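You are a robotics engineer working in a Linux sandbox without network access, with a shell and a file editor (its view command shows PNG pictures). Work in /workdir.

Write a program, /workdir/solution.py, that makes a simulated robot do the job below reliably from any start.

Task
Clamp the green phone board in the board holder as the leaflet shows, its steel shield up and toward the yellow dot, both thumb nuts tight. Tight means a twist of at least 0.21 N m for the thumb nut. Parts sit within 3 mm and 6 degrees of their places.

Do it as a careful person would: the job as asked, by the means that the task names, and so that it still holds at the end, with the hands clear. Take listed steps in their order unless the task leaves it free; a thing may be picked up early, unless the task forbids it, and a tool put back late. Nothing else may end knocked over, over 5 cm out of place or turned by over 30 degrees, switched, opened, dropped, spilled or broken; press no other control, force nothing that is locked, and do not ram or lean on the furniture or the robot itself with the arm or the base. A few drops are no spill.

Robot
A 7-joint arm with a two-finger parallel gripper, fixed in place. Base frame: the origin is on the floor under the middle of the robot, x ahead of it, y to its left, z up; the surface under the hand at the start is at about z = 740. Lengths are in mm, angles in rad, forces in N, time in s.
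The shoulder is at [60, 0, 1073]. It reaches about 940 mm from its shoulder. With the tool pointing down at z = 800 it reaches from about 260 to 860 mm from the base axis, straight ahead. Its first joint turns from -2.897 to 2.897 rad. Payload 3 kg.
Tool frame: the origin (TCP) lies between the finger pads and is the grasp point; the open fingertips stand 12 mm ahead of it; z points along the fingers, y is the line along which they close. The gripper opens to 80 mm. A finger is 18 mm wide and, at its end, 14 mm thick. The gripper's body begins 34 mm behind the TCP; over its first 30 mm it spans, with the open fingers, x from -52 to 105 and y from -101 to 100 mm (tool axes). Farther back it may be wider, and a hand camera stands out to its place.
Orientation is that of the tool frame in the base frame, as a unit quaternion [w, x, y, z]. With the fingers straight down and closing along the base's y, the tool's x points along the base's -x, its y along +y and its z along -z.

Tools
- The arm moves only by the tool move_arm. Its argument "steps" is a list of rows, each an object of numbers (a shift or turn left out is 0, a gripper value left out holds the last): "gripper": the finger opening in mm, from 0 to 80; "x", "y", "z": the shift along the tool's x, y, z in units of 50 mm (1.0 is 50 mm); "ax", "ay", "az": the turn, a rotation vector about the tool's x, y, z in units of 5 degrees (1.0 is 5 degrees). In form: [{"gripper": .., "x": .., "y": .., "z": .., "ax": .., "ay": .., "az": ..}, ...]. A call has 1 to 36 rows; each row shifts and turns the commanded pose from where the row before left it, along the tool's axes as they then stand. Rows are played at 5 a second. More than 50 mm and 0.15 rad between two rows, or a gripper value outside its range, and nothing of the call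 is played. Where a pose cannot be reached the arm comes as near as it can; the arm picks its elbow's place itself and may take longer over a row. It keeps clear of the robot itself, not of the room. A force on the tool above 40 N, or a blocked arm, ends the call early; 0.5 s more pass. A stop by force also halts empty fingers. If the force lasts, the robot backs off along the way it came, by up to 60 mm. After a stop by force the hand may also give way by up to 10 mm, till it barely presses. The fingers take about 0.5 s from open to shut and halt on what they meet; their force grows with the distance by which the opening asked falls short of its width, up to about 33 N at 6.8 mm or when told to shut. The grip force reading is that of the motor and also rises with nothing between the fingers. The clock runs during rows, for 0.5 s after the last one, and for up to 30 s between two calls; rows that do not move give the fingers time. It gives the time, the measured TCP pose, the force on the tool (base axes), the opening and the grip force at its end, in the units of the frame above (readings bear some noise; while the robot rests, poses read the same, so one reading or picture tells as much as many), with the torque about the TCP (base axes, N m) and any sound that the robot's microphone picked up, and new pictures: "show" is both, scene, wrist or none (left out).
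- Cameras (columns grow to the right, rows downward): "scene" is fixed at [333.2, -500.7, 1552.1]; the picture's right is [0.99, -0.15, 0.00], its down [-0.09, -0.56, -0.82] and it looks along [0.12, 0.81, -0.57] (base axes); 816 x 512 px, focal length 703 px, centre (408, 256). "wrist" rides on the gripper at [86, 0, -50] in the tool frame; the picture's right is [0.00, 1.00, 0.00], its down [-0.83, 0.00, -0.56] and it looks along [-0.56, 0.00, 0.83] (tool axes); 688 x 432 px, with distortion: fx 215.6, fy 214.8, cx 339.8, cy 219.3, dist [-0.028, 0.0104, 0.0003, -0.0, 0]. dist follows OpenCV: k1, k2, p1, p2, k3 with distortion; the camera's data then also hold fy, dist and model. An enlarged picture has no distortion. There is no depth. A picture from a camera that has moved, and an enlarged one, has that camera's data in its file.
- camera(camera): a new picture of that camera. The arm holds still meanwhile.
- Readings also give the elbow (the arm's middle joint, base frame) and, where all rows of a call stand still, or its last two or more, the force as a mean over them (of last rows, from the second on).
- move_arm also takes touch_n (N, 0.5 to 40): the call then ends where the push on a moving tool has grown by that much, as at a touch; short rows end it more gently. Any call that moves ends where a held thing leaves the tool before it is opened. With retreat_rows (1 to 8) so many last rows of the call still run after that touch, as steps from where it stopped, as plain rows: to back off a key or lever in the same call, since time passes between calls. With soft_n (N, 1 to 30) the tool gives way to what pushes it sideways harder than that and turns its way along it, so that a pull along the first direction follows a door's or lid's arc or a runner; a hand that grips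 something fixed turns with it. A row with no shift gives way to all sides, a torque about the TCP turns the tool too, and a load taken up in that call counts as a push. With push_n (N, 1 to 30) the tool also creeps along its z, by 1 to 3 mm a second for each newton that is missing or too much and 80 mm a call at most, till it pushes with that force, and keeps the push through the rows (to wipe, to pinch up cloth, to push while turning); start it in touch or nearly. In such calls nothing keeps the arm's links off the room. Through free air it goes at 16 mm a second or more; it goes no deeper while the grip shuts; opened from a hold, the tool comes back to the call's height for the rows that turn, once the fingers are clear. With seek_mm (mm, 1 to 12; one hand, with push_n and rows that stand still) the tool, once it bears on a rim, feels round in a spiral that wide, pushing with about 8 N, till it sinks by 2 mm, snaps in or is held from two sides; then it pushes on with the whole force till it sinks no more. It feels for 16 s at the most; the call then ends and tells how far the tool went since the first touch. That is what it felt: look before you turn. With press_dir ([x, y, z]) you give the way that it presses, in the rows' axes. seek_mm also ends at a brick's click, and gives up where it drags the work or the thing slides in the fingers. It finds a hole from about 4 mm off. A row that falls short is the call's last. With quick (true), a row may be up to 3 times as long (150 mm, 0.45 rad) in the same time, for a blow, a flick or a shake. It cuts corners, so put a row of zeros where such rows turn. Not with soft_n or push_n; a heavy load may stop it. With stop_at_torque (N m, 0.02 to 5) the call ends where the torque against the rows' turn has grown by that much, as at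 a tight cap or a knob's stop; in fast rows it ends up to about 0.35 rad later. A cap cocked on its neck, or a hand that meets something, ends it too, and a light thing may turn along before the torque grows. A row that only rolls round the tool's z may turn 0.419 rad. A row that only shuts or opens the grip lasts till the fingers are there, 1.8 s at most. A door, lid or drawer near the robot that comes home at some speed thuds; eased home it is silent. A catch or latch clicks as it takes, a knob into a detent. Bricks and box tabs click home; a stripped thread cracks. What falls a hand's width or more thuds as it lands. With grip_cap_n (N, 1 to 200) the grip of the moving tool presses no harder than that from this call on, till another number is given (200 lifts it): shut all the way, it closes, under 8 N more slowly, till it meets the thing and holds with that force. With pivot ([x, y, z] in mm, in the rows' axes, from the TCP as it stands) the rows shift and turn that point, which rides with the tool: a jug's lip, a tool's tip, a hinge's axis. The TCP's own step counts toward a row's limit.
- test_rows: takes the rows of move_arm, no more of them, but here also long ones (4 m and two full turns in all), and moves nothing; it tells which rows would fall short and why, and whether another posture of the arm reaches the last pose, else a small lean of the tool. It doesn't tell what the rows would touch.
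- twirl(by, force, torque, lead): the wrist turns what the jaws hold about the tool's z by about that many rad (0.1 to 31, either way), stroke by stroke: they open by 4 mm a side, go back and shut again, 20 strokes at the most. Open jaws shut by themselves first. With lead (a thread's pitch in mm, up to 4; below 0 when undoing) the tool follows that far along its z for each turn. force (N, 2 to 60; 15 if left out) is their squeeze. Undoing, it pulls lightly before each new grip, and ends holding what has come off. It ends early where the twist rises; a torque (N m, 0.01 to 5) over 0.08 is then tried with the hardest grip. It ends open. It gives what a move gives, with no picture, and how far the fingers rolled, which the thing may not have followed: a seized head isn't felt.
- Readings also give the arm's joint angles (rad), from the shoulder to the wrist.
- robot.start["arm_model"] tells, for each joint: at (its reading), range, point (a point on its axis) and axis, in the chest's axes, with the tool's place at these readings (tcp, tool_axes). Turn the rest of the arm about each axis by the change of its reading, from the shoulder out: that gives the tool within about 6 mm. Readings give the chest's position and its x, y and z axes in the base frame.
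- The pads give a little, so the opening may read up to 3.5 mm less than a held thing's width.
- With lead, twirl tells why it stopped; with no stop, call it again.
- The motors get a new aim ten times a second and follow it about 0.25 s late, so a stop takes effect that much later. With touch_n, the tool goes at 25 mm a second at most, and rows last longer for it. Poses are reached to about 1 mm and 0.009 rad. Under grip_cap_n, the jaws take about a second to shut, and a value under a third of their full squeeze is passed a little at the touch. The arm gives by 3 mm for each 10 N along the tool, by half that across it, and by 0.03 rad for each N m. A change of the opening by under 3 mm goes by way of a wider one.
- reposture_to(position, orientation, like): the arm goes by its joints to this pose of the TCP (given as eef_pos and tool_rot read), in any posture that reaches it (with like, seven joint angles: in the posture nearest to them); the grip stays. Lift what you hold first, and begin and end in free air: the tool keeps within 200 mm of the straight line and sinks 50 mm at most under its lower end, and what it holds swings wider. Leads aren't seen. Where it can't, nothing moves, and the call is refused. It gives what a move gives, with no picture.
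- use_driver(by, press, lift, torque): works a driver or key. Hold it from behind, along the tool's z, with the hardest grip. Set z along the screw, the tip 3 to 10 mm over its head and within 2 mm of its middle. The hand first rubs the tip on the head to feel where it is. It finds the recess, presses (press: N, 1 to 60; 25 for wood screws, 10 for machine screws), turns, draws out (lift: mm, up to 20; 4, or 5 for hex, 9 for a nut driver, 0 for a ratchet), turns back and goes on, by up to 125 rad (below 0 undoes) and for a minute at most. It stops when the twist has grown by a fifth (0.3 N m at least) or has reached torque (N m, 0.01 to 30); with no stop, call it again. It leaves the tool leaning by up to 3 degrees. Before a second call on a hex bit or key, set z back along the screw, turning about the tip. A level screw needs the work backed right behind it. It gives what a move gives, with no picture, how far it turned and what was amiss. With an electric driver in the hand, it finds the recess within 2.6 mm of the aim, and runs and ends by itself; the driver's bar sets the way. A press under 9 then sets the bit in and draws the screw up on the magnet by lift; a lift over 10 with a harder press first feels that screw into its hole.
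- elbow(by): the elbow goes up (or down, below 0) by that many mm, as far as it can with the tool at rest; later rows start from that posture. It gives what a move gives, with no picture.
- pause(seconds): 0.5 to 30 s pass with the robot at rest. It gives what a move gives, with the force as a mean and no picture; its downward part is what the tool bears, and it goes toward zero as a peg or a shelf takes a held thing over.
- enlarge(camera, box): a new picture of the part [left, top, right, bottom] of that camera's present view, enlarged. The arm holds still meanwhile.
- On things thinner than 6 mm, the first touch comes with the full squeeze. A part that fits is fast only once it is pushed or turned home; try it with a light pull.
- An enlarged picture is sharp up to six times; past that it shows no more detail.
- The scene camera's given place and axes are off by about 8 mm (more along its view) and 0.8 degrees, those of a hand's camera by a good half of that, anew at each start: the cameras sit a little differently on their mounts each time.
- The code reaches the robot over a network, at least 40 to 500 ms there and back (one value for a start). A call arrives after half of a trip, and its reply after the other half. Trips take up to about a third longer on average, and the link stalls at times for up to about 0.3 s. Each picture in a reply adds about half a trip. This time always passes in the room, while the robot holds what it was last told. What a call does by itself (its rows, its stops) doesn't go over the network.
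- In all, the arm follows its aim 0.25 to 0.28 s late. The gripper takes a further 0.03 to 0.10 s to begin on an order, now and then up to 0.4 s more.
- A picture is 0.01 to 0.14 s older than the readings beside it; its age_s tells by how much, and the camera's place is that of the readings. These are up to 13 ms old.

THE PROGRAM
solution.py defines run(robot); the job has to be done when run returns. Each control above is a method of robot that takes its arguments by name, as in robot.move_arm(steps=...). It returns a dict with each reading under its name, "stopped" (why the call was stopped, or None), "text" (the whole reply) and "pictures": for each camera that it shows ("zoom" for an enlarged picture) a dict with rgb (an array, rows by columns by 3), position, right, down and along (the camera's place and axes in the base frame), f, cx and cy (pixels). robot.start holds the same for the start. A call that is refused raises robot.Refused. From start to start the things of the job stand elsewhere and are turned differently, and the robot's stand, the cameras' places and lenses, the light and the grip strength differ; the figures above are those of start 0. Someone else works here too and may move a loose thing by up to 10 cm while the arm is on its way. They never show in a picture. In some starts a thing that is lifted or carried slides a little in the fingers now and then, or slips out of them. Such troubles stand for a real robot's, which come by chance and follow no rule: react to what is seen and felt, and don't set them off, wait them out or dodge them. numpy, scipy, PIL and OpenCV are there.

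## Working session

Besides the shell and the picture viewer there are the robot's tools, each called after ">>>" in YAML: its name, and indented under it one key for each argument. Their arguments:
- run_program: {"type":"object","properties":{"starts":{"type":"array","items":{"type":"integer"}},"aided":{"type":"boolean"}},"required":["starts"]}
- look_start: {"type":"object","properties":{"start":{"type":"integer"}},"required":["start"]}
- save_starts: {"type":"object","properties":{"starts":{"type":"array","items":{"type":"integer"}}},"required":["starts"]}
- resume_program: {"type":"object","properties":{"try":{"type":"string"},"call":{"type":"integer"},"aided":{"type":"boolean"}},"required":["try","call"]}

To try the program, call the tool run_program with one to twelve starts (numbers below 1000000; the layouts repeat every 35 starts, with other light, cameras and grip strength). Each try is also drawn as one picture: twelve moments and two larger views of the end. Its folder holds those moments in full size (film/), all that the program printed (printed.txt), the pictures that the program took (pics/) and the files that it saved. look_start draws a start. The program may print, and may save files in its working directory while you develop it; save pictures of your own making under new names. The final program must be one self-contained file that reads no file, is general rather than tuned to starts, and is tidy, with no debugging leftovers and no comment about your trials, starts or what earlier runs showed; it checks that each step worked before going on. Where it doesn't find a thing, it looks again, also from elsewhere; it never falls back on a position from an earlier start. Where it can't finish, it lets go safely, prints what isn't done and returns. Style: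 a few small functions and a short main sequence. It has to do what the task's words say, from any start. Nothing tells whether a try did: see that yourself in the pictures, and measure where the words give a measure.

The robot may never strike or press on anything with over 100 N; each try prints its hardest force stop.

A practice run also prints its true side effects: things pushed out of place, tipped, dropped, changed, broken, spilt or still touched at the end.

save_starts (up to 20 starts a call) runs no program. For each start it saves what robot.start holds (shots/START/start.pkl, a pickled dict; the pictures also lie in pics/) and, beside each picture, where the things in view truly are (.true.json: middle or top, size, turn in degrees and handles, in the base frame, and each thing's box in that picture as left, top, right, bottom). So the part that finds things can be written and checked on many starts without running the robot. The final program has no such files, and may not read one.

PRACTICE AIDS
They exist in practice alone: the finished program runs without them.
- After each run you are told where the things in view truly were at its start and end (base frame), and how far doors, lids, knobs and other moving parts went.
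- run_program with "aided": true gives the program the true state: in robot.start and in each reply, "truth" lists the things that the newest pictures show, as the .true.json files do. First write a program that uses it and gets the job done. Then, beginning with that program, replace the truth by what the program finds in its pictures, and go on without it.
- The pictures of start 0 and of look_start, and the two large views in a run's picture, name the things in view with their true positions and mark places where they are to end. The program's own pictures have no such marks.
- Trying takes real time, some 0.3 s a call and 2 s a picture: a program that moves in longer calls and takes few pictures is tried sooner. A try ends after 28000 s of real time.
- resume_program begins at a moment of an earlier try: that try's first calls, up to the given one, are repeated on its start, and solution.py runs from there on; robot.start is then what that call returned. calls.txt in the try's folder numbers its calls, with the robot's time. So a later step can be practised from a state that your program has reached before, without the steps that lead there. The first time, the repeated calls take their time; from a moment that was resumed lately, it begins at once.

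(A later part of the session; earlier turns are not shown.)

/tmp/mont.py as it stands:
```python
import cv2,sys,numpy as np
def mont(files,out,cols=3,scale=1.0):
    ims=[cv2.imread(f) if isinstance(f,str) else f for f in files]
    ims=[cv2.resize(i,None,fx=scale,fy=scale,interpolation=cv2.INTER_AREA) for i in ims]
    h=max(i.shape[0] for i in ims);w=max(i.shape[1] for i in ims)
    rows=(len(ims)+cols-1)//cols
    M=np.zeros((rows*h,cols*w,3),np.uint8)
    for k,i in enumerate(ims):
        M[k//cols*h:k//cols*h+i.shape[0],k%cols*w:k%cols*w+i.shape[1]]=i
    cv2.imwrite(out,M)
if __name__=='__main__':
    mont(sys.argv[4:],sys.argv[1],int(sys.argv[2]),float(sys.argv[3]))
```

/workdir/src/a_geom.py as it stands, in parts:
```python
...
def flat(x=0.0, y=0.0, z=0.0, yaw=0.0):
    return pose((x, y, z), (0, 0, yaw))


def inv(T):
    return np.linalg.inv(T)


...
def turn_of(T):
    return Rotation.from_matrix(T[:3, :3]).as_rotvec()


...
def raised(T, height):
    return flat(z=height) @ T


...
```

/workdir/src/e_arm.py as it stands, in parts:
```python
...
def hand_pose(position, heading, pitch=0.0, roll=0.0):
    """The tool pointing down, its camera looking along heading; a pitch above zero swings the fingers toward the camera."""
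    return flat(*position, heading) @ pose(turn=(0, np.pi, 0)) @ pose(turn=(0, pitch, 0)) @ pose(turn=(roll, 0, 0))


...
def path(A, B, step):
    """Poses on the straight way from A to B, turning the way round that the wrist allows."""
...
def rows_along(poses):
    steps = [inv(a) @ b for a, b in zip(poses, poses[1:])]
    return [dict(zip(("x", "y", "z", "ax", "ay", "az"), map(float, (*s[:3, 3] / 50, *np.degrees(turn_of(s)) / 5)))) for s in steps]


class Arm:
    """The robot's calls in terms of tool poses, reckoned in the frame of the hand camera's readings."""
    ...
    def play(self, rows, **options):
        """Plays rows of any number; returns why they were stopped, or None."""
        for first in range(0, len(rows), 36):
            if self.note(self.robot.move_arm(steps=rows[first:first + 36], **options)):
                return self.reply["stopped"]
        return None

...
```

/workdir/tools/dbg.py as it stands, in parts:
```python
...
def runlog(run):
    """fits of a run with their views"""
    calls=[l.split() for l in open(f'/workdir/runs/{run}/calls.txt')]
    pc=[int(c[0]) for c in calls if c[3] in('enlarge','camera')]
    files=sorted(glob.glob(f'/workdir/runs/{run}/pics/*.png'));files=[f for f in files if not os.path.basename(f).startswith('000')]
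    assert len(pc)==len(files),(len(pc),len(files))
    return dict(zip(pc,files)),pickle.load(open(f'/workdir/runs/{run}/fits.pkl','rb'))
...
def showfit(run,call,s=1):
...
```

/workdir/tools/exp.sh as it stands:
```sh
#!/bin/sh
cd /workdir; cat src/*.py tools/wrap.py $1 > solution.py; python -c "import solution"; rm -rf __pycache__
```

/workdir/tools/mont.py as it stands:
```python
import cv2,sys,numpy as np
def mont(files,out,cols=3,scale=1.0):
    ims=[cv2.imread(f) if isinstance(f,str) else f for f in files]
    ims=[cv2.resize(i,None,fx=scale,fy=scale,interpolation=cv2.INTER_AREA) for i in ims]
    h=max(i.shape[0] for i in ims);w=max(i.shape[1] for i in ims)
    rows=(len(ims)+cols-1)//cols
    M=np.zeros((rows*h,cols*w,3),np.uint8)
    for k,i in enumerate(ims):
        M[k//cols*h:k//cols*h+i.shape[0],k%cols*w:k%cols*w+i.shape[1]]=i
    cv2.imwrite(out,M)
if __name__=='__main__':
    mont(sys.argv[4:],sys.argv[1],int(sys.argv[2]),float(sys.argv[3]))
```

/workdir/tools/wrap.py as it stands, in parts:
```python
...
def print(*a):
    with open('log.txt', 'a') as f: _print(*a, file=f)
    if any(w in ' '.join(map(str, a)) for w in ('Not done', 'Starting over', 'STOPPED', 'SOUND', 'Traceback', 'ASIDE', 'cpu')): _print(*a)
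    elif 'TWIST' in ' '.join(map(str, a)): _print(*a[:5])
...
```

```bash
cd /workdir; cat > tools/lg.sh <<'E'
#!/bin/sh
# lg.sh run from to
awk -v a=$2 -v b=$3 '{ if (match($0,/^\[ *[0-9]+/)) { n=substr($0,2,RLENGTH-1)+0 } if (n>=a && n<=b) print }' /workdir/runs/$1/log.txt | uniq | sed -e 's/stopped in row \([0-9]*\): the force on the tool changed by.*/touch \1/' -e 's/  */ /g' -e 's/array//g' -e 's/\. / /g' | cut -c1-${4:-200}
E
chmod +x tools/lg.sh; tools/lg.sh 012_start2 135 180; echo; tools/lg.sh 012_start3 55 150
```

```text
[135 202.2] hold [ 3.69 0.09 14 0.3 -0.34 179.66] change [-0.46 0.1 -0.34 -0.15 0.22 0.15] q=0.94/0.98 w 23.9
[138 206.2] settle off [ 0.25 -0.27 0.18] [ 0.36 -0.31 0.44]
[139 208.6] feel 5 off [-0.65 0.73 1.38] F [0.7, -0.8, -0.5] [0.01, -0.01, -0.01] touch 7
[142 211.2] inspect [70.27 -0.16 14.26 0.18 -0.5 0.28] moved [ 1.26 -0.13 0.68 0.25 -0.54 0.68] q=0.92/0.87
[142 211.2] SEATED clamp bar [70.27 -0.16 14.26 0.18 -0.5 0.28] q=0.92/0.87
[148 217.2] survey clamp bar [('p bar', 101, -156, -12, 115), ('b nut', 164, -24, -12, 52), ('b nut', -5, -61, -12, 58)] stand [ -5.93 -147.62 -12 -179.96]
[148 217.2] grasp clamp bar 6.6 (([ 0 , -0 , 13.5, -180 , 0 , -180 ]), 36)
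[150 224.8] inspect [ 100.02 -156.05 -12 114.92 -0 0 ] moved [ 0.31 0.97 0 -0.01 -0 -0 ] q=0.97/0.98
[150 224.8] grasp clamp bar 6.6 (([ -0 , 0 , 13.5, -180 , 0 , -180 ]), 36)
[155 232.8] settle off [ 0.34 0.26 -0.97] [-0 0 -0.24]
[156 234.7] feel 4 off [ 0.14 0.26 -0.27] F [0.2, 0.0, -0.2] [0.01, 0.05, -0.04] None
[158 237.9] feel 14 off [ 0.4 -0.7 -0.1] F [-0.7, 0.0, -0.3] [-0.01, 0.0, -0.01] None
[159 237.9] hold [ 0.11 -0.1 12.98 179.84 0.06 -179.9 ] change [ 0.02 0.15 0.06 -0.08 0.16 0.16] q=0.95/0.98 w 23.7
[161 241.6] hold [ 0.1 -0.12 13.02 179.83 -0.02 179.89] change [ 0.03 -0.02 -0.04 0.01 -0.08 -0.2 ] q=0.95/0.99 w 23.7
[165 246.8] settle off [ 0.05 -0.43 -0.17] [0.22 0.26 0.19]
[166 248.9] feel 5 off [ 0.05 -0.13 3.03] F [-1.3, -0.8, 5.2] [-0.01, -0.02, -0.05] None
[167 249.7] feel 8 off [0.44 0.09 3.03] F [-1.2, -1.3, 9.9] [-0.1, -0.1, -0.03] None
[168 250.6] feel 11 off [0.62 0.28 3.03] F [-0.3, -2.0, 13.1] [-0.21, -0.08, -0.02] None
[169 251.4] feel 11 off [0.67 0.68 2.93] F [-1.6, -2.1, 17.3] [-0.24, -0.05, 0.01] None
Starting over: the arm did not get to its pose (None)
[170 253.3] LET GO q=0.95/0.99 [ -70.64 1.38 51.83 -179.82 0.02 -0.41] 23.3 44.0
[171 254.4] feel 2.5 off [-0.7 0 50.75] F [0.5, -0.8, -0.4] [0.02, -0.03, 0.02] touch 3

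[ 58 70.5] survey jaw block [('block', -118, 81, -12, 48), ('board', -30, -149, 0, 7), ('p bar', 151, -146, -12, -160), ('p bar', 143, -36, -12, 144), ('b nut', -230, -174, -12, 45), ('b nut', 43, 100
[ 58 70.5] grasp jaw block 6.7 (([ -0 , -20 , 14.6, -90 , 0 , -180 ]), 62)
[ 60 79.1] inspect [-117.88 81 -12 48.47 0 0 ] moved [ 0.3 0.01 0 0.15 -0 0 ] q=0.74/0.94
[ 60 79.1] grasp jaw block 6.9 (([ 0 , -20 , 14.6, -90 , 0 , 180 ]), 62)
[ 65 85.6] settle off [-0.68 0.28 0.13] [-0 -0 -0.01]
[ 66 87.4] feel 4 off [0.22 0.18 0.23] F [-0.5, -0.1, -0.1] [-0.03, -0.01, -0.01] None
[ 68 90.5] feel 14 off [ 0.2 -0.2 -0.1] F [0.0, -0.5, -0.4] [-0.01, -0.02, 0.03] None
[ 69 90.5] hold [ 0.01 -19.48 14.25 -89.94 -0.09 -179.99] change [ 0.13 -0.42 0.51 -0.07 0.01 0.09] q=0.80/0.97 w 49.8
[ 70 90.5] STOPPED move_arm stopped in row 14: the held thing left the tool; the commanded pose is now the measured one
Starting over: the arm did not get to its pose (stopped in row 14: the held thing left the tool; the commanded pose is now the measured one)
[ 70 94.0] LET GO q=0.80/0.97 [-117.58 81.05 13.37 48.48 0.09 0.15] 0.0 14.2
[ 80 101.3] survey jaw block [('block', -97, 100, -7, -40), ('board', -30, -149, 0, 7), ('p bar', 151, -146, -12, -160), ('p bar', 143, -36, -12, 144), ('b nut', -230, -173, -12, 72), ('b nut', 43, 10
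[ 80 101.3] grasp jaw block 11.4 (([ 0 , -14 , 16.34, 90 , -13.18, -180 ]), 62)
[ 82 116.3] inspect [-97.38 100.59 -8.76 -40.29 7.42 0.13] moved [-0.36 0.34 -1.86 -0.26 -0.38 0.63] q=0.68/0.97
[ 82 116.3] grasp jaw block 12.7 (([ -0.03, -14 , 16.56, 90 , -13.18, -180 ]), 62)
[ 87 124.8] settle off [-1.07 0.6 -0.1 ] [ 0.2 -0.15 0.23]
[ 88 126.9] feel 4 off [-0.47 -0.4 0.2 ] F [-0.3, 0.1, 0.3] [-0.03, -0.02, -0.02] touch 6
[ 90 130.1] feel 14 off [0 0.1 0.2] F [0.1, -0.9, -0.7] [-0.01, 0.0, 0.01] None
[ 91 130.1] hold [ 0.13 -14.81 16.67 89.52 -12.93 -179.88] change [0.33 0.37 0.13 0.22 0.01 0.28] q=0.73/0.94 w 50.0
[ 93 135.6] hold [ 0.14 -14.75 16.74 89.53 -12.85 -179.83] change [ 0.01 -0.03 -0.04 -0.02 -0.04 0.08] q=0.68/0.93 w 50.0
[ 97 140.4] settle off [0.36 0.17 0.05] [0.33 0.16 0.39]
[ 98 143.0] feel 5 off [0.26 0.07 6.35] F [-0.6, -0.3, 0.5] [-0.02, -0.04, 0.0] touch 10
[ 99 144.2] feel 8 off [0.25 0.12 6.05] F [0.0, -0.7, -0.8] [-0.01, -0.01, 0.03] touch 2
[100 145.4] feel 11 off [-0.05 0.12 5.95] F [-0.4, 0.6, 0.8] [-0.01, -0.02, 0.0] touch 2
[101 146.7] feel 11 off [0.21 0.23 5.85] F [-0.2, -0.3, 1.4] [-0.01, -0.03, 0.01] touch 2
[103 148.5] hold [ 0.04 -14.77 16.44 89.89 -12.25 179.55] change [-0.02 0.19 0.46 -0.23 0.6 0.6 ] q=0.67/0.95 w 50.0
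[107 153.3] settle off [0.21 0.26 0.49] [-0.06 -0.17 -0.26]
[108 156.0] feel 5 off [ 0.01 -0.04 6.09] F [-0.3, -0.4, 0.2] [-0.02, -0.02, -0.01] touch 10
[109 157.2] feel 8 off [0.35 0.12 5.79] F [1.6, -0.5, 0.4] [0.04, -0.04, -0.02] touch 2
[110 158.2] feel 11 off [0.21 0.19 5.89] F [-1.2, 0.3, 9.6] [-0.17, -0.09, 0.02] None
[111 159.4] feel 11 off [0.29 0.45 3.79] F [-1.0, 0.3, 0.7] [0.01, -0.02, 0.0] touch 2
[113 161.2] hold [ -0.15 -15.13 14.43 90.32 -11.53 177.04] change [-0.44 0.54 2.21 0.1 2.45 0.72] q=0.67/0.95 w 49.9
[113 161.2] ASIDE
[115 163.6] hold [ -0.2 -15.09 14.45 90.26 -11.54 176.96] change [ 0.01 -0.04 -0.02 0.08 0.08 -0.01] q=0.69/0.95 w 49.9
[116 165.7] feel 2.5 off [ 0.8 0.63 12.85] F [-0.1, 0.2, 0.1] [0.02, -0.04, -0.01] touch 7
[127 172.2] survey jaw block [('block', -136, -98, -10, -180), ('board', -30, -149, 0, 7), ('p bar', 150, -146, -12, -160), ('p bar', 143, -36, -12, 144), ('b nut', -230, -173, -12, 49), ('b nut', 43,
[127 172.2] grasp jaw block 2.4 (([ 0 , 0 , 14.6, 180 , 0 , 180 ]), 70)
[129 182.6] inspect [-135.49 -98.24 -8.22 -179.63 8.26 0.1 ] moved [-1.07 -0.12 1.68 0.16 -0.2 0.36] q=0.60/0.88
[129 182.6] grasp jaw block 2.4 (([ -0 , 0 , 14.6, -180 , 0 , -180 ]), 70)
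[133 187.9] settle off [-0.42 0.29 0.06] [0.17 0.1 0.1 ]
[134 189.7] feel 4 off [ 1.28 -1.11 -0.74] F [0.4, 0.3, -0.3] [0.03, 0.02, 0.0] None
[137 194.0] feel 14 off [ 0.1 -0.3 0.1] F [-0.7, -0.7, -0.8] [0.0, 0.02, -0.03] None
[138 194.0] hold [ 0.68 -0.07 14.8 179.82 0.3 179.63] change [ 0.08 0.25 0.2 -0.07 0.46 -0.17] q=0.63/0.67 w 58.2
[140 196.3] hold [ 0.69 -0.07 14.67 179.83 0.64 179.66] change [-0.1 0.01 0.13 -0.01 0.34 0.03] q=0.61/0.61 w 58.2
[141 197.6] settle off [-0.01 -0.3 0.34] [-0.32 -0.03 -0.22]
[142 200.1] feel 5 off [0.19 0.4 7.74] F [-0.8, -0.3, -0.1] [-0.03, -0.05, 0.01] touch 10
[143 201.2] feel 8 off [0.11 0.25 6.74] F [-0.5, -0.2, -1.2] [-0.02, -0.02, 0.0] touch 2
[144 202.4] feel 11 off [0.19 0.38 6.24] F [-0.3, -0.2, 0.0] [-0.02, 0.0, 0.03] touch 2
[145 203.6] feel 11 off [0.33 0.71 5.94] F [-0.7, -1.1, 1.0] [-0.04, -0.04, 0.01] touch 2
[147 205.4] hold [ 0.13 -0.02 14.16 179.93 4.6 179.96] change [-0.41 0.03 0.55 -0.08 3.96 0.3 ] q=0.63/0.60 w 58.2
[148 206.7] settle off [0.17 0.38 0.13] [ 0.18 0.15 -0 ]
[149 208.3] feel 5 off [-0.03 0.58 24.93] F [0.3, 0.4, -0.6] [-0.04, -0.01, 0.01] touch 5
[150 210.4] feel 8 off [-0.28 0.62 7.13] F [0.0, -0.2, -1.1] [0.0, 0.02, 0.07] touch 7
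```

```bash
cd /workdir && python -c "
exec(open('/workdir/tools/dbg.py').read())
f2,_=runlog('012_start2');f3,_=runlog('012_start3')
print(sorted(f2)[55:75],[c for c in f3 if 68<c<175])
c2=[c for c in f2 if 171<c<182]
mont([showfit('012_start2',161),showfit('012_start2',c2[1])]+[showfit('012_start3',c) for c in (82,93,129,138)],'view/a.png',2,0.9)
"
```

```text
[146, 147, 148, 150, 159, 161, 176, 177, 178, 179, 180, 181, 185, 186, 187, 188, 189, 190, 191, 195] [69, 74, 75, 76, 77, 78, 79, 80, 82, 91, 93, 103, 113, 115, 121, 122, 123, 124, 125, 126, 127, 129, 138, 140, 147, 154, 160, 161, 162, 163, 164, 165, 166, 170, 171, 172, 173, 174]
```

View /workdir/view/a.png

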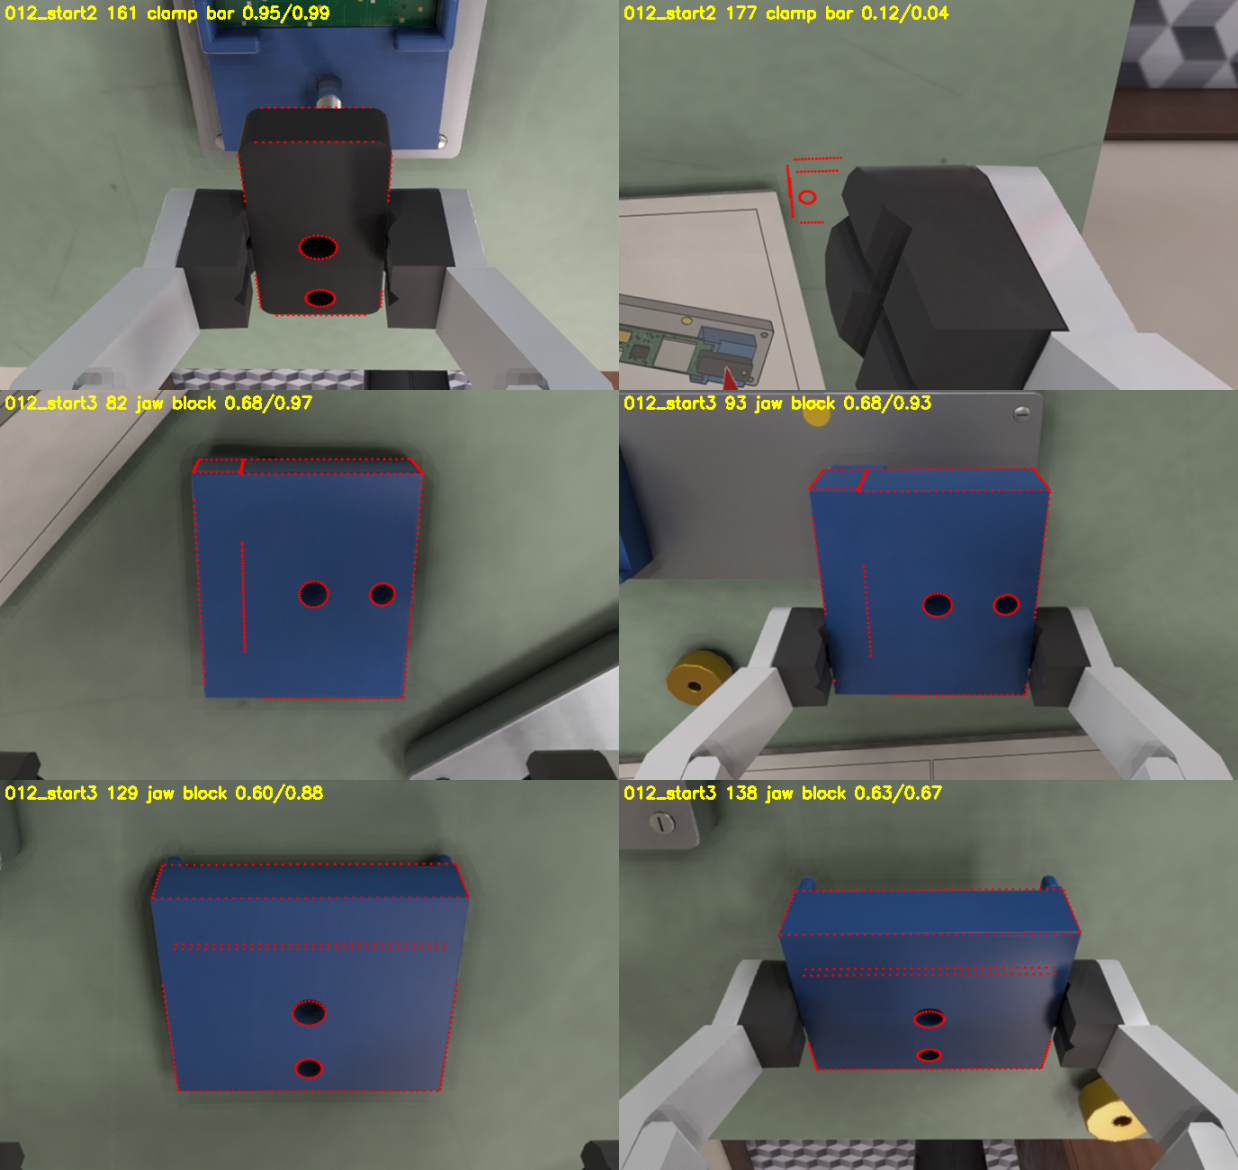

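```bash
cd /workdir; tools/lg.sh 012_start2 170 192 170; echo; tools/lg.sh 012_start6 100 175 170 | grep -v -E "settle|grasp"; echo; tools/lg.sh 012_start9 140 190 170 | grep -v -E "settle|grasp"
```

```text
[170 253.3] LET GO q=0.95/0.99 [ -70.64 1.38 51.83 -179.82 0.02 -0.41] 23.3 44.0
[171 254.4] feel 2.5 off [-0.7 0 50.75] F [0.5, -0.8, -0.4] [0.02, -0.03, 0.02] touch 3
[181 262.4] survey clamp bar [('p bar', -79, -7, -8, 4), ('b nut', 164, -24, -12, 52), ('b nut', -5, -60, -12, 58)] stand [ -5.93 -147.62 -12 -179.96]
[181 262.4] grasp clamp bar inf None
Starting over: the hand cannot get at the clamp bar
[181 262.4] LET GO q=0.75/0.99 [ -4.71 -60.35 -12 59.25 0 0 ] 79.9 0.0
[191 294.0] survey clamp bar [('p bar', -79, 1, -6, 3), ('b nut', 164, -24, -12, 51), ('b nut', -4, -60, -12, 58)] stand [ -5.93 -147.62 -12 -179.96]
[191 294.0] grasp clamp bar inf None
Starting over: the hand cannot get at the clamp bar
[191 294.0] LET GO q=0.78/0.99 [ -4.38 -60.5 -12 58.44 0 0 ] 79.9 0.1

[106 161.6] survey clamp bar [('p bar', 141, -86, -12, -31), ('p bar', -138, -110, -12, 12), ('b nut', 255, -26, -12, 54), ('b nut', -178, 25, -12, 43)] stand [ -1.05 -15
[108 174.1] inspect [139.76 -86.4 -12 -31.33 0 -0 ] moved [-0.35 -1.07 0 0.01 0 -0 ] q=0.89/0.94
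[114 184.6] feel 4 off [-0.85 -0.11 -0.4 ] F [0.3, 0.4, 0.5] [0.01, 0.02, -0.01] None
[116 188.2] feel 14 off [ 0.5 -0.7 0.3] F [0.4, 0.8, -0.1] [-0.01, 0.01, -0.01] None
[117 188.2] hold [ 0.42 0.26 12.81 -0.15 0.15 179.84] change [-0.39 -1.05 0.39 -0.12 -0.04 -0.07] q=0.96/0.97 w 23.7
[119 194.4] hold [ 0.61 0.26 13.01 -0.29 -0.01 179.98] change [-0.23 -0.04 -0.2 0.13 0.17 -0.14] q=0.92/0.95 w 23.7
[124 201.4] feel 5 off [-0.27 0.49 23.41] F [0.0, -0.5, 0.2] [-0.02, 0.01, -0.01] touch 2
[125 203.3] feel 8 off [0.43 0.07 1.71] F [0.4, 0.7, 3.7] [-0.05, 0.09, -0.02] None
Starting over: the clamp bar is not seen where it should be
[128 206.6] LET GO q=0.79/0.09 [ -72.5 0.25 14.05 -179.94 9.27 0 ] 29.6 0.0
[136 214.1] survey clamp bar [('p bar', -138, -110, -12, 12), ('p bar', -76, 5, -7, -180), ('b nut', 255, -26, -12, 56), ('b nut', -178, 25, -12, 43)] stand [ -1.05 -150.
[138 242.6] inspect [-138.43 -109.97 -12 11.83 -0 0 ] moved [-0.25 0.34 0 -0.27 -0 -0 ] q=0.91/0.99
[142 250.6] feel 4 off [-0.02 0.71 0.13] F [0.3, 0.3, 0.3] [-0.02, 0.01, -0.01] None
[144 254.1] feel 14 off [0.1 0.1 0.2] F [0.6, 0.0, -0.1] [0.0, 0.0, 0.01] None
[145 254.1] hold [ -0.04 0.23 13.1 -0.16 0.26 -179.99] change [-0.23 0.33 0.54 -0.03 -0 0.04] q=0.94/0.99 w 23.7
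[147 257.7] hold [ 0.18 0.22 15.18 -0.17 0.68 -179.87] change [-0.1 -0.02 -2.08 0.01 -0.43 -0.12] q=0.90/0.98 w 23.4
[152 265.8] feel 5 off [-0.47 -0 1.31] F [-0.2, -0.6, -0.1] [-0.03, 0.0, 0.01] None
Starting over: the clamp bar is not seen where it should be
[155 268.8] LET GO q=0.78/0.13 [72.93 -0.39 14.18 0.37 7.32 -0.69] 30.3 0.0
[164 276.0] survey clamp bar [('p bar', 76, 6, -6, 0), ('p bar', -76, 5, -7, 0), ('b nut', 255, -26, -12, 57), ('b nut', -178, 25, -12, 44)] stand [ -1.05 -150.85 -12 179
Starting over: the hand cannot get at the clamp bar
[164 276.0] LET GO q=0.74/0.97 [-177.88 24.89 -12 70.73 -0 0 ] 79.4 0.1
[172 314.9] survey clamp bar [('p bar', 77, 4, -6, 0), ('p bar', -76, 3, -7, -180), ('b nut', 255, -26, -12, 57), ('b nut', -178, 25, -12, 44)] stand [ -1.05 -150.85 -12 
Starting over: the hand cannot get at the clamp bar
[172 314.9] LET GO q=0.76/0.97 [-177.77 24.86 -12 71.23 -0 0 ] 79.4 0.1

[142 204.5] LET GO q=0.03/0.05 [-94.92 88.53 -12 -30.95 -0 -0 ] 79.8 0.0
[150 216.7] survey clamp bar [('p bar', -10, 92, -12, -33), ('b nut', -132, -196, -12, 52), ('b nut', 88, -73, -12, 41)] stand [ 13.5 -150.73 -12 179.93]
[152 228.6] inspect [ -9.15 92.18 -12 -32.92 -0 0 ] moved [ 0.51 -0 -0 0.06 -0 0 ] q=0.87/0.99
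[156 234.7] feel 4 off [-0.04 0.63 1.18] F [0.3, 0.7, -0.2] [0.02, 0.02, -0.01] None
[159 237.7] STOPPED move_arm stopped in row 7: the held thing left the tool; the commanded pose is now the measured one
[159 239.7] feel 14 off [ 0.2 -0.3 -4.6] F [0.5, -0.3, 0.5] [-0.02, 0.02, 0.01] stopped in row 7: the held thing left the tool; the commanded pose is now the measured one
Starting over: the clamp bar has shifted in the fingers
[160 239.7] LET GO q=0.62/0.23 [ -3.85 101.59 11.17 -38.3 -1.28 8.69] 0.1 32.4
[167 250.8] survey clamp bar [('p bar', -16, 98, -12, -39), ('b nut', -131, -197, -12, 54), ('b nut', 88, -73, -12, 42)] stand [ 13.5 -150.73 -12 179.93]
[169 261.8] inspect [-15.99 98.02 -12 -38.65 -0 -0 ] moved [ 0.05 -0.03 -0 0.21 -0 -0 ] q=0.81/0.97
[173 267.9] feel 4 off [ 0.01 0.27 -1.27] F [-0.3, 0.5, 0.7] [0.01, 0.0, 0.0] None
[176 272.6] feel 14 off [-0.9 0 -0.7] F [-0.4, -0.7, -0.4] [0.02, -0.02, 0.01] None
[177 272.6] hold [ 0.34 -0.87 18.15 -177.9 -22.62 177.11] change [-0.62 0.14 0.64 -0.98 -0.55 -2.76] q=0.94/0.95 w 23.2
[180 284.4] hold [ 0.35 -0.91 18.17 -177.92 -22.3 176.9 ] change [-0.11 -0.03 -0.02 0.09 0.31 -0.2 ] q=0.93/0.97 w 23.2
[182 287.8] feel 5 off [0.2 0.37 1.91] F [-1.1, -0.2, 3.9] [-0.04, 0.03, -0.03] None
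[183 287.8] STOPPED move_arm stopped in row 1: the force on the tool passed its limit at 40 N (the readings are from after the stop); the commanded pose is now the measur
[185 290.2] inspect [69.45 0.45 14.81 -1.83 1.23 0.19] moved [-0.39 0.1 0.7 -2.05 1.12 0.36] q=0.91/0.86
[185 290.2] SEATED clamp bar [69.45 0.45 14.81 -1.83 1.23 0.19] q=0.91/0.86
[190 295.7] survey thumb nut [('b nut', -132, -197, -12, 54), ('b nut', 88, -74, -12, 41)] stand [ 13.5 -150.73 -12 179.93]
```

```bash
cd /workdir && tools/lg.sh 012_start7 70 125 190 | grep -v -E "settle"; echo; tools/lg.sh 012_start18 70 84 190; echo; tools/lg.sh 012_start13 58 72 170; grep -B6 "did not come" runs/012_start13/log.txt | cut -c1-170; echo; tools/lg.sh 012_start8 135 152 170
```

```text
[ 70 118.7] hold [ 0.07 7.05 16.37 -90.1 -17.02 -179.55] change [-0.02 0.04 0.05 0.02 0.13 -0.44] q=0.79/0.96 w 49.4
[ 72 123.9] feel 5 off [-0.03 0.41 1.68] F [-0.1, 1.0, 0.2] [0.02, 0.07, 0.0] touch 10
[ 75 126.9] inspect [69.9 0.22 -0.04 0.08 -0.23 0.36] moved [ 0.15 -0.03 -0.22 0.13 -0.01 0.41] q=0.78/0.73
[ 75 126.9] SEATED jaw block [69.9 0.22 -0.04 0.08 -0.23 0.36] q=0.78/0.73
[ 83 131.7] survey phone board [('board', 54, -109, -3, 12), ('p bar', 215, 59, -12, -154), ('p bar', -132, -120, -12, -130), ('b nut', -133, -180, -12, 37), ('b nut', 55, 58, -12, 54)] stan
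[ 83 131.7] grasp phone board 18.0 (([ -0.3 , -1.65, 9.95, 0 , 0 , -174.54]), 62)
[ 85 145.0] inspect [ 53.28 -109.53 -2.83 11.72 3.05 -13.89] moved [-0.89 -0.47 0.14 0.03 0.11 -0.21] q=0.81/0.76
[ 85 145.0] grasp phone board 18.8 (([ -0.12, -1.16, 8.81, -0 , 0 , -173.07]), 62)
[ 89 153.7] feel 4 off [ 0.27 -0.17 0.2 ] F [-1.3, -0.1, 0.4] [0.0, -0.01, 0.0] touch 6
Starting over: the phone board did not come along
[ 90 155.7] LET GO q=0.81/0.76 [ 53.28 -109.53 -2.83 11.72 3.05 -13.89] 43.0 35.7
[ 91 156.9] feel 2.5 off [0.1 0.1 6.7] F [0.7, -0.5, 0.5] [-0.06, -0.08, -0.02] touch 2
[101 166.1] survey phone board [('board', 52, -104, -4, 8), ('p bar', 215, 59, -12, -153), ('p bar', -132, -120, -12, -130), ('b nut', 55, 58, -12, 55), ('b nut', -133, -180, -12, 66)] stand
[101 166.1] grasp phone board 95.3 (([ 6.99, -1.3 , 5.86, -3.92, -12.59, -162.53]), 62)
[103 206.5] inspect [ 51.89 -103.74 -3.99 7.98 -0 -17.94] moved [-0.27 0.01 0.17 0.1 -0.11 -0.9 ] q=0.82/0.77
[103 206.5] grasp phone board 96.7 (([ 7 , -1.32, 5.69, -4.12, -12.53, -161.61]), 62)
[107 222.3] feel 4 off [ 0.09 -0.61 0.66] F [1.1, 0.0, 0.3] [-0.01, -0.03, -0.03] None
[109 225.9] feel 14 off [ 0.6 0 -0.5] F [-0.3, 0.6, 0.2] [0.0, -0.03, -0.01] None
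[110 225.9] hold [ 7.3 -1.7 5.96 -4.48 -11.67 -161.41] change [-0.12 -0.25 0.34 0.19 -0.83 -0.31] q=0.78/0.73 w 46.3
[110 225.9] ASIDE
Starting over: there is no room to put the phone board down
[110 225.9] LET GO q=0.78/0.73 [ 52.09 -103.05 20.79 8.37 -0.79 -18.31] 46.3 35.2
[111 229.0] feel 2.5 off [-0.5 0.1 2.39] F [-0.6, 0.2, 0.5] [0.03, 0.06, 0.02] touch 7

[ 77 126.7] survey phone board [('board', 39, -187, -3, -3), ('p bar', 110, -67, -12, 30), ('p bar', -14, 59, -12, 178), ('b nut', -155, -175, -12, 61), ('b nut', -156, -35, -12, 60)] stand 
[ 77 126.7] grasp phone board inf None
Starting over: the hand cannot get at the phone board
[ 77 126.7] LET GO q=0.74/0.97 [-155.54 -34.77 -12 61.01 0 0 ] 80.0 0.0

[ 58 83.9] survey jaw block [('block', -194, 69, -12, -17), ('board', 60, -121, -3, 1), ('p bar', -104, -122, -12, 23), ('p bar', 49, -229, -12, 170), ('b nut', 152, 18, 
[ 58 83.9] grasp jaw block 71.4 (([ 0 , -7 , 17.08, 90 , -21.77, 180 ]), 62)
[ 60 97.6] inspect [-193.93 68.99 -12 -17.22 0 0 ] moved [ 0.36 -0.12 -0 0.11 0 0 ] q=0.78/0.96
[ 60 97.6] grasp jaw block 71.4 (([ 0 , -7 , 17.08, 90 , -21.77, 180 ]), 62)
[ 65 105.5] settle off [ 0.2 -0.58 -0.09] [ 0.08 0.05 -0.04]
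[ 66 107.5] feel 4 off [ 1.4 -0.08 -0.29] F [-0.5, 0.0, -0.1] [0.02, -0.01, 0.03] None
[ 69 112.5] feel 14 off [-0.4 0 0.6] F [-1.2, -0.6, -0.5] [-0.01, 0.0, -0.01] None
[ 70 112.5] hold [ -0.18 -7.28 16.75 90.13 -21.51 179.56] change [-0.75 -0.01 0.36 0.04 0.16 0.17] q=0.79/0.96 w 49.7
[ 70 112.5] ASIDE
[ 72 119.5] hold [ -0.14 -7.4 16.7 90.07 -21.73 179.73] change [ 0.02 0.06 0.03 -0 -0.17 -0.22] q=0.78/0.95 w 49.7
[141  217.3]  grasp clamp bar 5.8 (array([   0. ,    0. ,   13.5, -180. ,    0. , -180. ]), 36)
[141  217.3]  grasp clamp bar 5.4 (array([  0. ,   0. ,  13.5,   0. ,   0. , 180. ]), 36)
[143  230.7]  inspect [-104.1  -121.9   -12.     22.52    0.     -0.  ] moved [-0.3  -0.1   0.   -0.13  0.    0.  ] q=0.89/0.97
[143  230.7]  grasp clamp bar 5.4 (array([  0. ,  -0. ,  13.5,   0. ,   0. , 180. ]), 36)
[148  239.7]   settle off [ 0.2  -0.42  0.33] [-0.38 -0.16  0.01]
[149  241.7]   feel 4 off [0.7  0.58 0.13] F [0.1, -0.3, 0.7] [-0.01, 0.04, -0.02] None
Starting over: the clamp bar did not come along

[138 194.9] survey clamp bar [('p bar', -137, 29, -12, -54), ('b nut', -150, -136, -12, 62), ('b nut', 12, -59, -12, 62)] stand [ -0.95 -148.82 -12 180 ]
[138 194.9] grasp clamp bar 17.0 (([ -8 , 0 , 17.21, -0 , 8.59, 180 ]), 36)
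[140 208.5] inspect [-136.88 29.18 -12 -53.69 0 -0 ] moved [-0.08 -0.29 -0 0.13 0 -0 ] q=0.95/0.98
[140 208.5] grasp clamp bar 17.0 (([ -8 , 0 , 17.21, -0 , 8.59, 180 ]), 36)
[145 218.8] settle off [ 0.24 0.13 -0.42] [-0.16 -0.3 -0.12]
[146 220.6] feel 4 off [-0.56 -0.47 0.98] F [-0.2, 0.7, -0.1] [-0.03, -0.03, -0.01] None
[149 225.1] feel 14 off [ 1.2 -0.3 -0.6] F [-0.2, 0.9, -0.7] [-0.05, 0.03, 0.01] None
[150 225.1] hold [ -7.66 0.34 16.24 -0.12 8.42 179.97] change [-0.51 -0.99 0.04 0.01 0.13 0.1 ] q=0.98/0.93 w 23.3
[150 225.1] ASIDE
[152 230.5] hold [ -8.35 0.37 17.11 0.02 4.84 179.86] change [-0.39 -0.02 -1.36 -0.15 3.58 0.11] q=0.96/0.91 w 23.3
```

```bash
cd /workdir && tools/lg.sh 012_start7 182 232 190 | grep -v -E "settle"; grep -A4 "did not come" runs/012_start13/log.txt | cut -c1-200; python -c "
exec(open('/workdir/tools/dbg.py').read())
f7,_=runlog('012_start7');f18,_=runlog('012_start18');f6,_=runlog('012_start6')
print([c for c in f7 if 180<c<235],[c for c in f18 if 66<c<80])
mont([showfit('012_start7',c) for c in (85,110,[c for c in f7 if 186<c<235][1])]+[showfit('012_start18',[c for c in f18 if 66<c<80][k]) for k in (2,)]+[showfit('012_start6',c) for c in (128,155)],'view/a.png',2,0.9)
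"
```

```text
[182 436.7] feel 2.5 off [0.1 1.4 1.94] F [1.4, 0.8, 0.3] [-0.01, 0.0, -0.03] touch 7
[192 445.9] survey phone board [('board', 49, -104, -4, 9), ('p bar', -133, -120, -12, -130), ('p bar', 215, 59, -12, -153), ('b nut', 55, 58, -12, 54), ('b nut', -133, -180, -12, 37)] stand
[192 445.9] grasp phone board 93.5 (([ 6.98, -1.68, 7.08, -2.18, -8.32, -165.29]), 62)
[194 486.3] inspect [ 49.25 -103.56 -4.26 9.01 0.08 -17.83] moved [-0.12 0.04 -0.22 0.05 -0.18 -0.85] q=0.83/0.78
[194 486.3] grasp phone board 96.2 (([ 6.99, -1.24, 5.45, -2.65, -8.18, -161.98]), 62)
[200 505.7] feel 4 off [0.65 0.09 0.01] F [1.4, 0.3, 2.0] [0.08, -0.02, -0.02] None
Starting over: the phone board did not come along
[201 507.1] LET GO q=0.83/0.78 [ 49.25 -103.56 -4.26 9.01 0.08 -17.83] 34.3 35.8
[202 508.4] feel 2.5 off [ 0.5 0.9 13.81] F [-4.1, -2.9, 23.0] [0.51, -0.21, -0.07] touch 2
Starting over: no loose phone board is to be seen
Starting over: the clamp bar did not come along
[150  243.1]  LET GO q=0.89/0.97 [-104.1  -121.9   -12.     22.52    0.     -0.  ] 0.0 17.4
[158  251.4] survey clamp bar [('p bar', -129, -202, -12, 21), ('p bar', 49, -229, -12, 170), ('b nut', -178, -172, -12, 66), ('b nut', 152, 18, -12, 67)] stand [  -0.74 -150.76  -12.   -179.95]
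[158  251.4]  grasp clamp bar 5.4 (array([  0. ,  -0. ,  13.5,   0. ,   0. , 180. ]), 36)
[158  251.4]  grasp clamp bar 5.8 (array([  0. ,   0. ,  13.5, 180. ,   0. , 180. ]), 36)
[181, 187, 188, 189, 190, 191, 192, 194, 207, 208, 209, 210, 211, 212, 213, 216, 217, 218, 219, 220, 221, 222, 225, 226, 227, 228, 229, 230, 231, 232, 233] [69, 72, 73, 74, 75, 76, 77]
```

View /workdir/view/a.png

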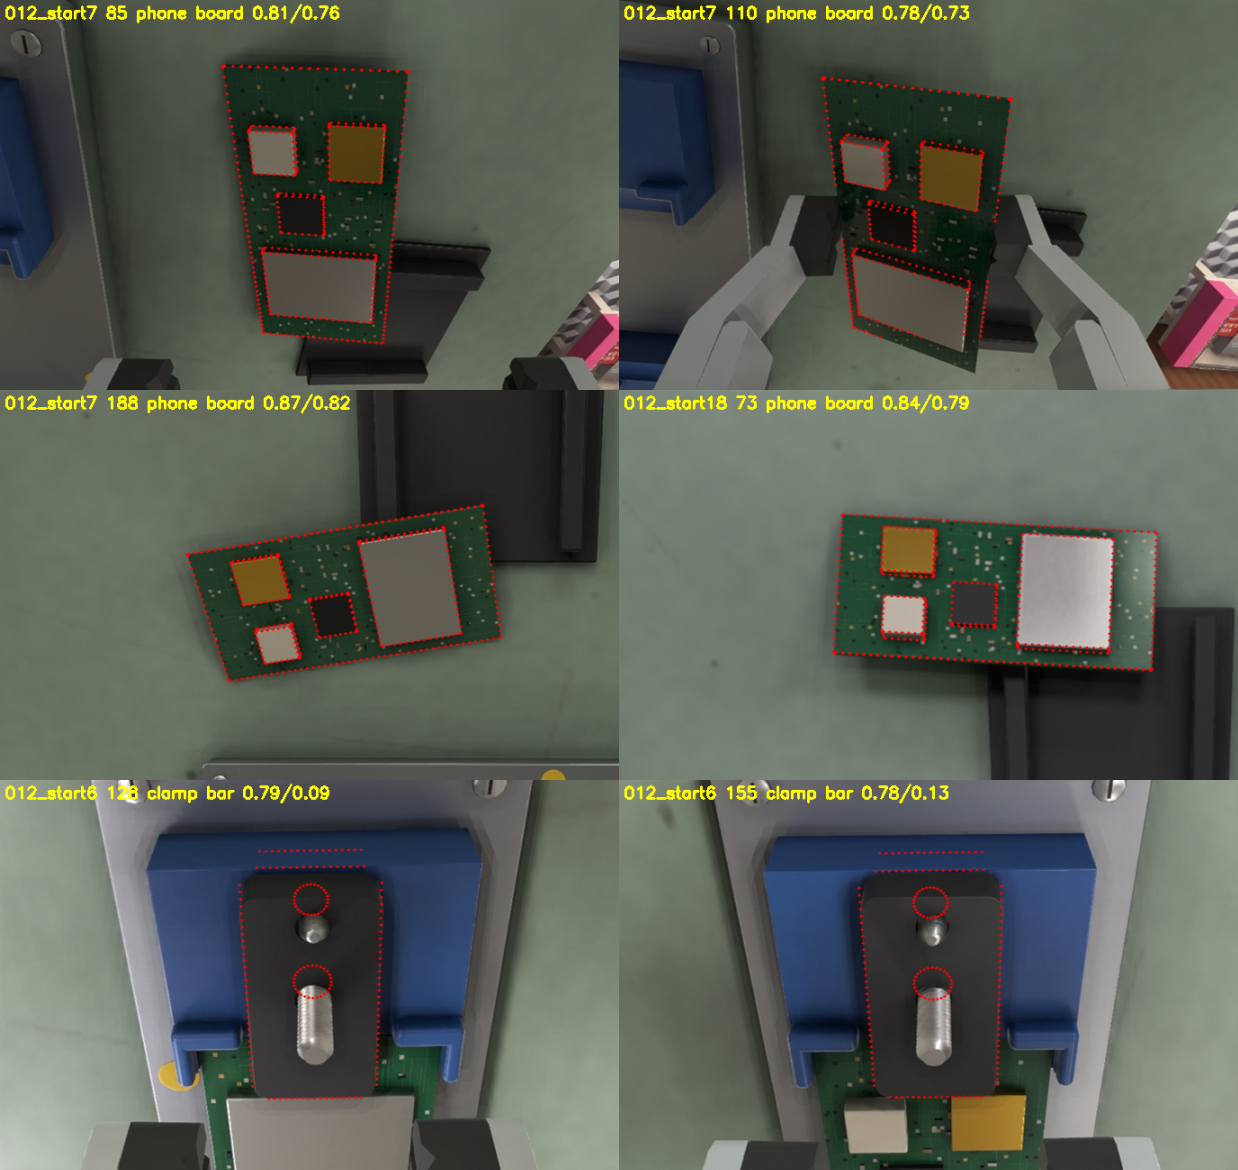

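```bash
cd /workdir && python -c "
exec(open('/workdir/tools/dbg.py').read())
f7,_=runlog('012_start7')
mont([showfit('012_start7',c) for c in (207,208)],'view/a.png',2,0.9)
"; cat > tools/e3.py <<'E'

def run(robot):
    arm = Arm(robot)
    aim = [arm.T]
    def go(target, still=2, step=40, **k):
        arm.play(rows_along(path(aim[0], target, step)) + [{"z": 0.0}] * still, **k); aim[0] = target
        return np.r_[(arm.T - target)[:3, 3], np.degrees(turn_of(arm.T @ inv(target)))]
    for P in (hand_pose((379, 591, 830), 1.9), hand_pose((640, 400, 830), 0.3, 0.3)):
        print('far   ', go(P))
        print('still ', go(P))
        for k in range(3):
            print('down  ', go(raised(P, -25)))
            print('still ', go(raised(P, -25)))
            print('feel  ', go(raised(P, -50), 0, 4, touch_n=4))
            print('still ', go(raised(P, -50)))
            print('up    ', go(P))
        print('slow  ', go(raised(P, -25), 0, 2))
        print('slow  ', go(raised(P, -50), 0, 2))
        for k in range(4):
            print('x 0.5 ', go(flat(0.5 * (k + 1)) @ raised(P, -50)))
        go(P)
E
tools/exp.sh tools/e3.py
```

```text
(no output)
```

>>> run_program:
  starts: [1]
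  aided: true

```text
start 1: the program ran to its end; ended at 77 s after 48 calls; force stops 0; side effects: none; picture: runs/013_start1/film.png
truly, at the start (base frame, mm): jaw block middle [379.0, 591.0, 749.0], turned -69.0 degrees; clamp bar middle [436.0, 657.0, 744.0], turned 14.0 degrees; jaw block middle [697.0, 348.0, 749.0], turned -118.0 degrees; clamp bar middle [544.0, 339.0, 744.0], turned 140.0 degrees; green phone board middle [362.0, 473.0, 750.0], turned -49.0 degrees; thumb nut middle [622.0, 442.0, 747.0], turned 43.0 degrees; thumb nut middle [434.0, 511.0, 747.0], turned -19.0 degrees
truly, at the end (base frame, mm): jaw block middle [379.0, 591.0, 749.0], turned -69.0 degrees; clamp bar middle [436.0, 657.0, 744.0], turned 14.0 degrees; jaw block middle [697.0, 348.0, 749.0], turned -118.0 degrees; clamp bar middle [544.0, 339.0, 744.0], turned 140.0 degrees; green phone board middle [362.0, 473.0, 750.0], turned -49.0 degrees; thumb nut middle [622.0, 442.0, 747.0], turned 43.0 degrees; thumb nut middle [434.0, 511.0, 747.0], turned -19.0 degrees; board holder leaflet middle [697.0, 727.0, 873.0], turned -32.0 degrees; white bottom cap middle [994.0, 138.0, 747.0], turned -42.0 degrees
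```

```bash
cd /workdir && cat runs/013_start1/log.txt
```

```text
far    [-1.3  -2.3  -1.6   0.19 -0.13 -0.06]
still  [-1.3  -2.3  -1.6   0.19 -0.13 -0.06]
down   [-0.2  -0.8  -0.6   0.03 -0.16 -0.06]
still  [-0.2  -0.8  -0.6   0.03 -0.16 -0.06]
feel   [ 1.2  -1.2  -1.1  -0.07 -0.09 -0.06]
still  [ 1.1  -1.2  -0.7   0.03 -0.16 -0.06]
up     [ 2.6  -1.9  -0.6   0.03 -0.16 -0.06]
down   [ 1.1  -0.3  -0.5   0.03 -0.16 -0.06]
still  [ 1.1  -0.3  -0.5   0.03 -0.16 -0.06]
feel   [ 0.1   0.8  -0.2  -0.07 -0.09 -0.06]
still  [ 0.2   0.8   0.1   0.03 -0.16 -0.06]
up     [ 0.2  -0.3   1.8   0.03 -0.16 -0.06]
down   [ 0.5  -0.2   0.6   0.03 -0.16 -0.06]
still  [ 0.5  -0.2   0.7   0.03 -0.16 -0.06]
feel   [-1.1  -0.8  -0.6   0.03 -0.16 -0.06]
still  [-1.2  -0.9  -0.5   0.03 -0.16 -0.06]
up     [ 2.2   0.5   0.3   0.03 -0.16 -0.06]
slow   [-0.3  -0.8  -0.5   0.03 -0.16 -0.06]
slow   [ 0.6   0.2  -0.5   0.03 -0.16 -0.06]
x 0.5  [ 0.5  -0.9  -0.7   0.03 -0.16 -0.06]
x 0.5  [ 0.   -0.9  -0.7   0.03 -0.16 -0.06]
x 0.5  [ 0.7  -0.6  -0.7   0.03 -0.16 -0.06]
x 0.5  [ 0.2  -0.6  -0.6   0.03 -0.16 -0.06]
far    [ 1.8   0.3  -0.4   0.05  0.03  0.13]
still  [ 1.8   0.4  -0.4   0.05  0.03  0.13]
down   [ 1.3  -0.4  -0.4   0.05  0.03  0.13]
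still  [ 1.3  -0.3  -0.2   0.05  0.03  0.13]
feel   [ 1.3  -0.6  -0.1   0.05  0.03  0.13]
still  [ 1.3  -0.6   0.    0.05  0.03  0.13]
up     [-2.    0.2   0.4   0.05  0.03  0.13]
down   [-0.4  -0.7   1.2   0.05  0.03  0.13]
still  [-0.3  -0.7   1.3   0.05  0.03  0.13]
feel   [ 0.2  -0.8   0.3   0.05  0.03  0.13]
still  [ 0.3  -0.8   0.5   0.05  0.03  0.13]
up     [ 1.1  -0.4   0.8   0.05  0.03  0.13]
down   [1.1  0.   0.   0.05 0.03 0.13]
still  [1.3  0.   0.2  0.05 0.03 0.13]
feel   [ 2.1  -0.4   0.    0.05  0.03  0.13]
still  [2.   0.1  0.5  0.05 0.03 0.13]
up     [ 0.1   0.9  -1.2   0.05  0.03  0.13]
slow   [ 2.4   0.7  -0.2   0.05  0.03  0.13]
slow   [2.7  0.4  0.8  0.05 0.03 0.13]
x 0.5  [ 2.3  -0.7   1.8   0.05  0.03  0.13]
x 0.5  [ 2.5  -0.2   1.    0.05  0.03  0.13]
x 0.5  [2.6  0.3  1.5  0.05 0.03 0.13]
x 0.5  [2.1  0.3  1.5  0.05 0.03 0.13]
```

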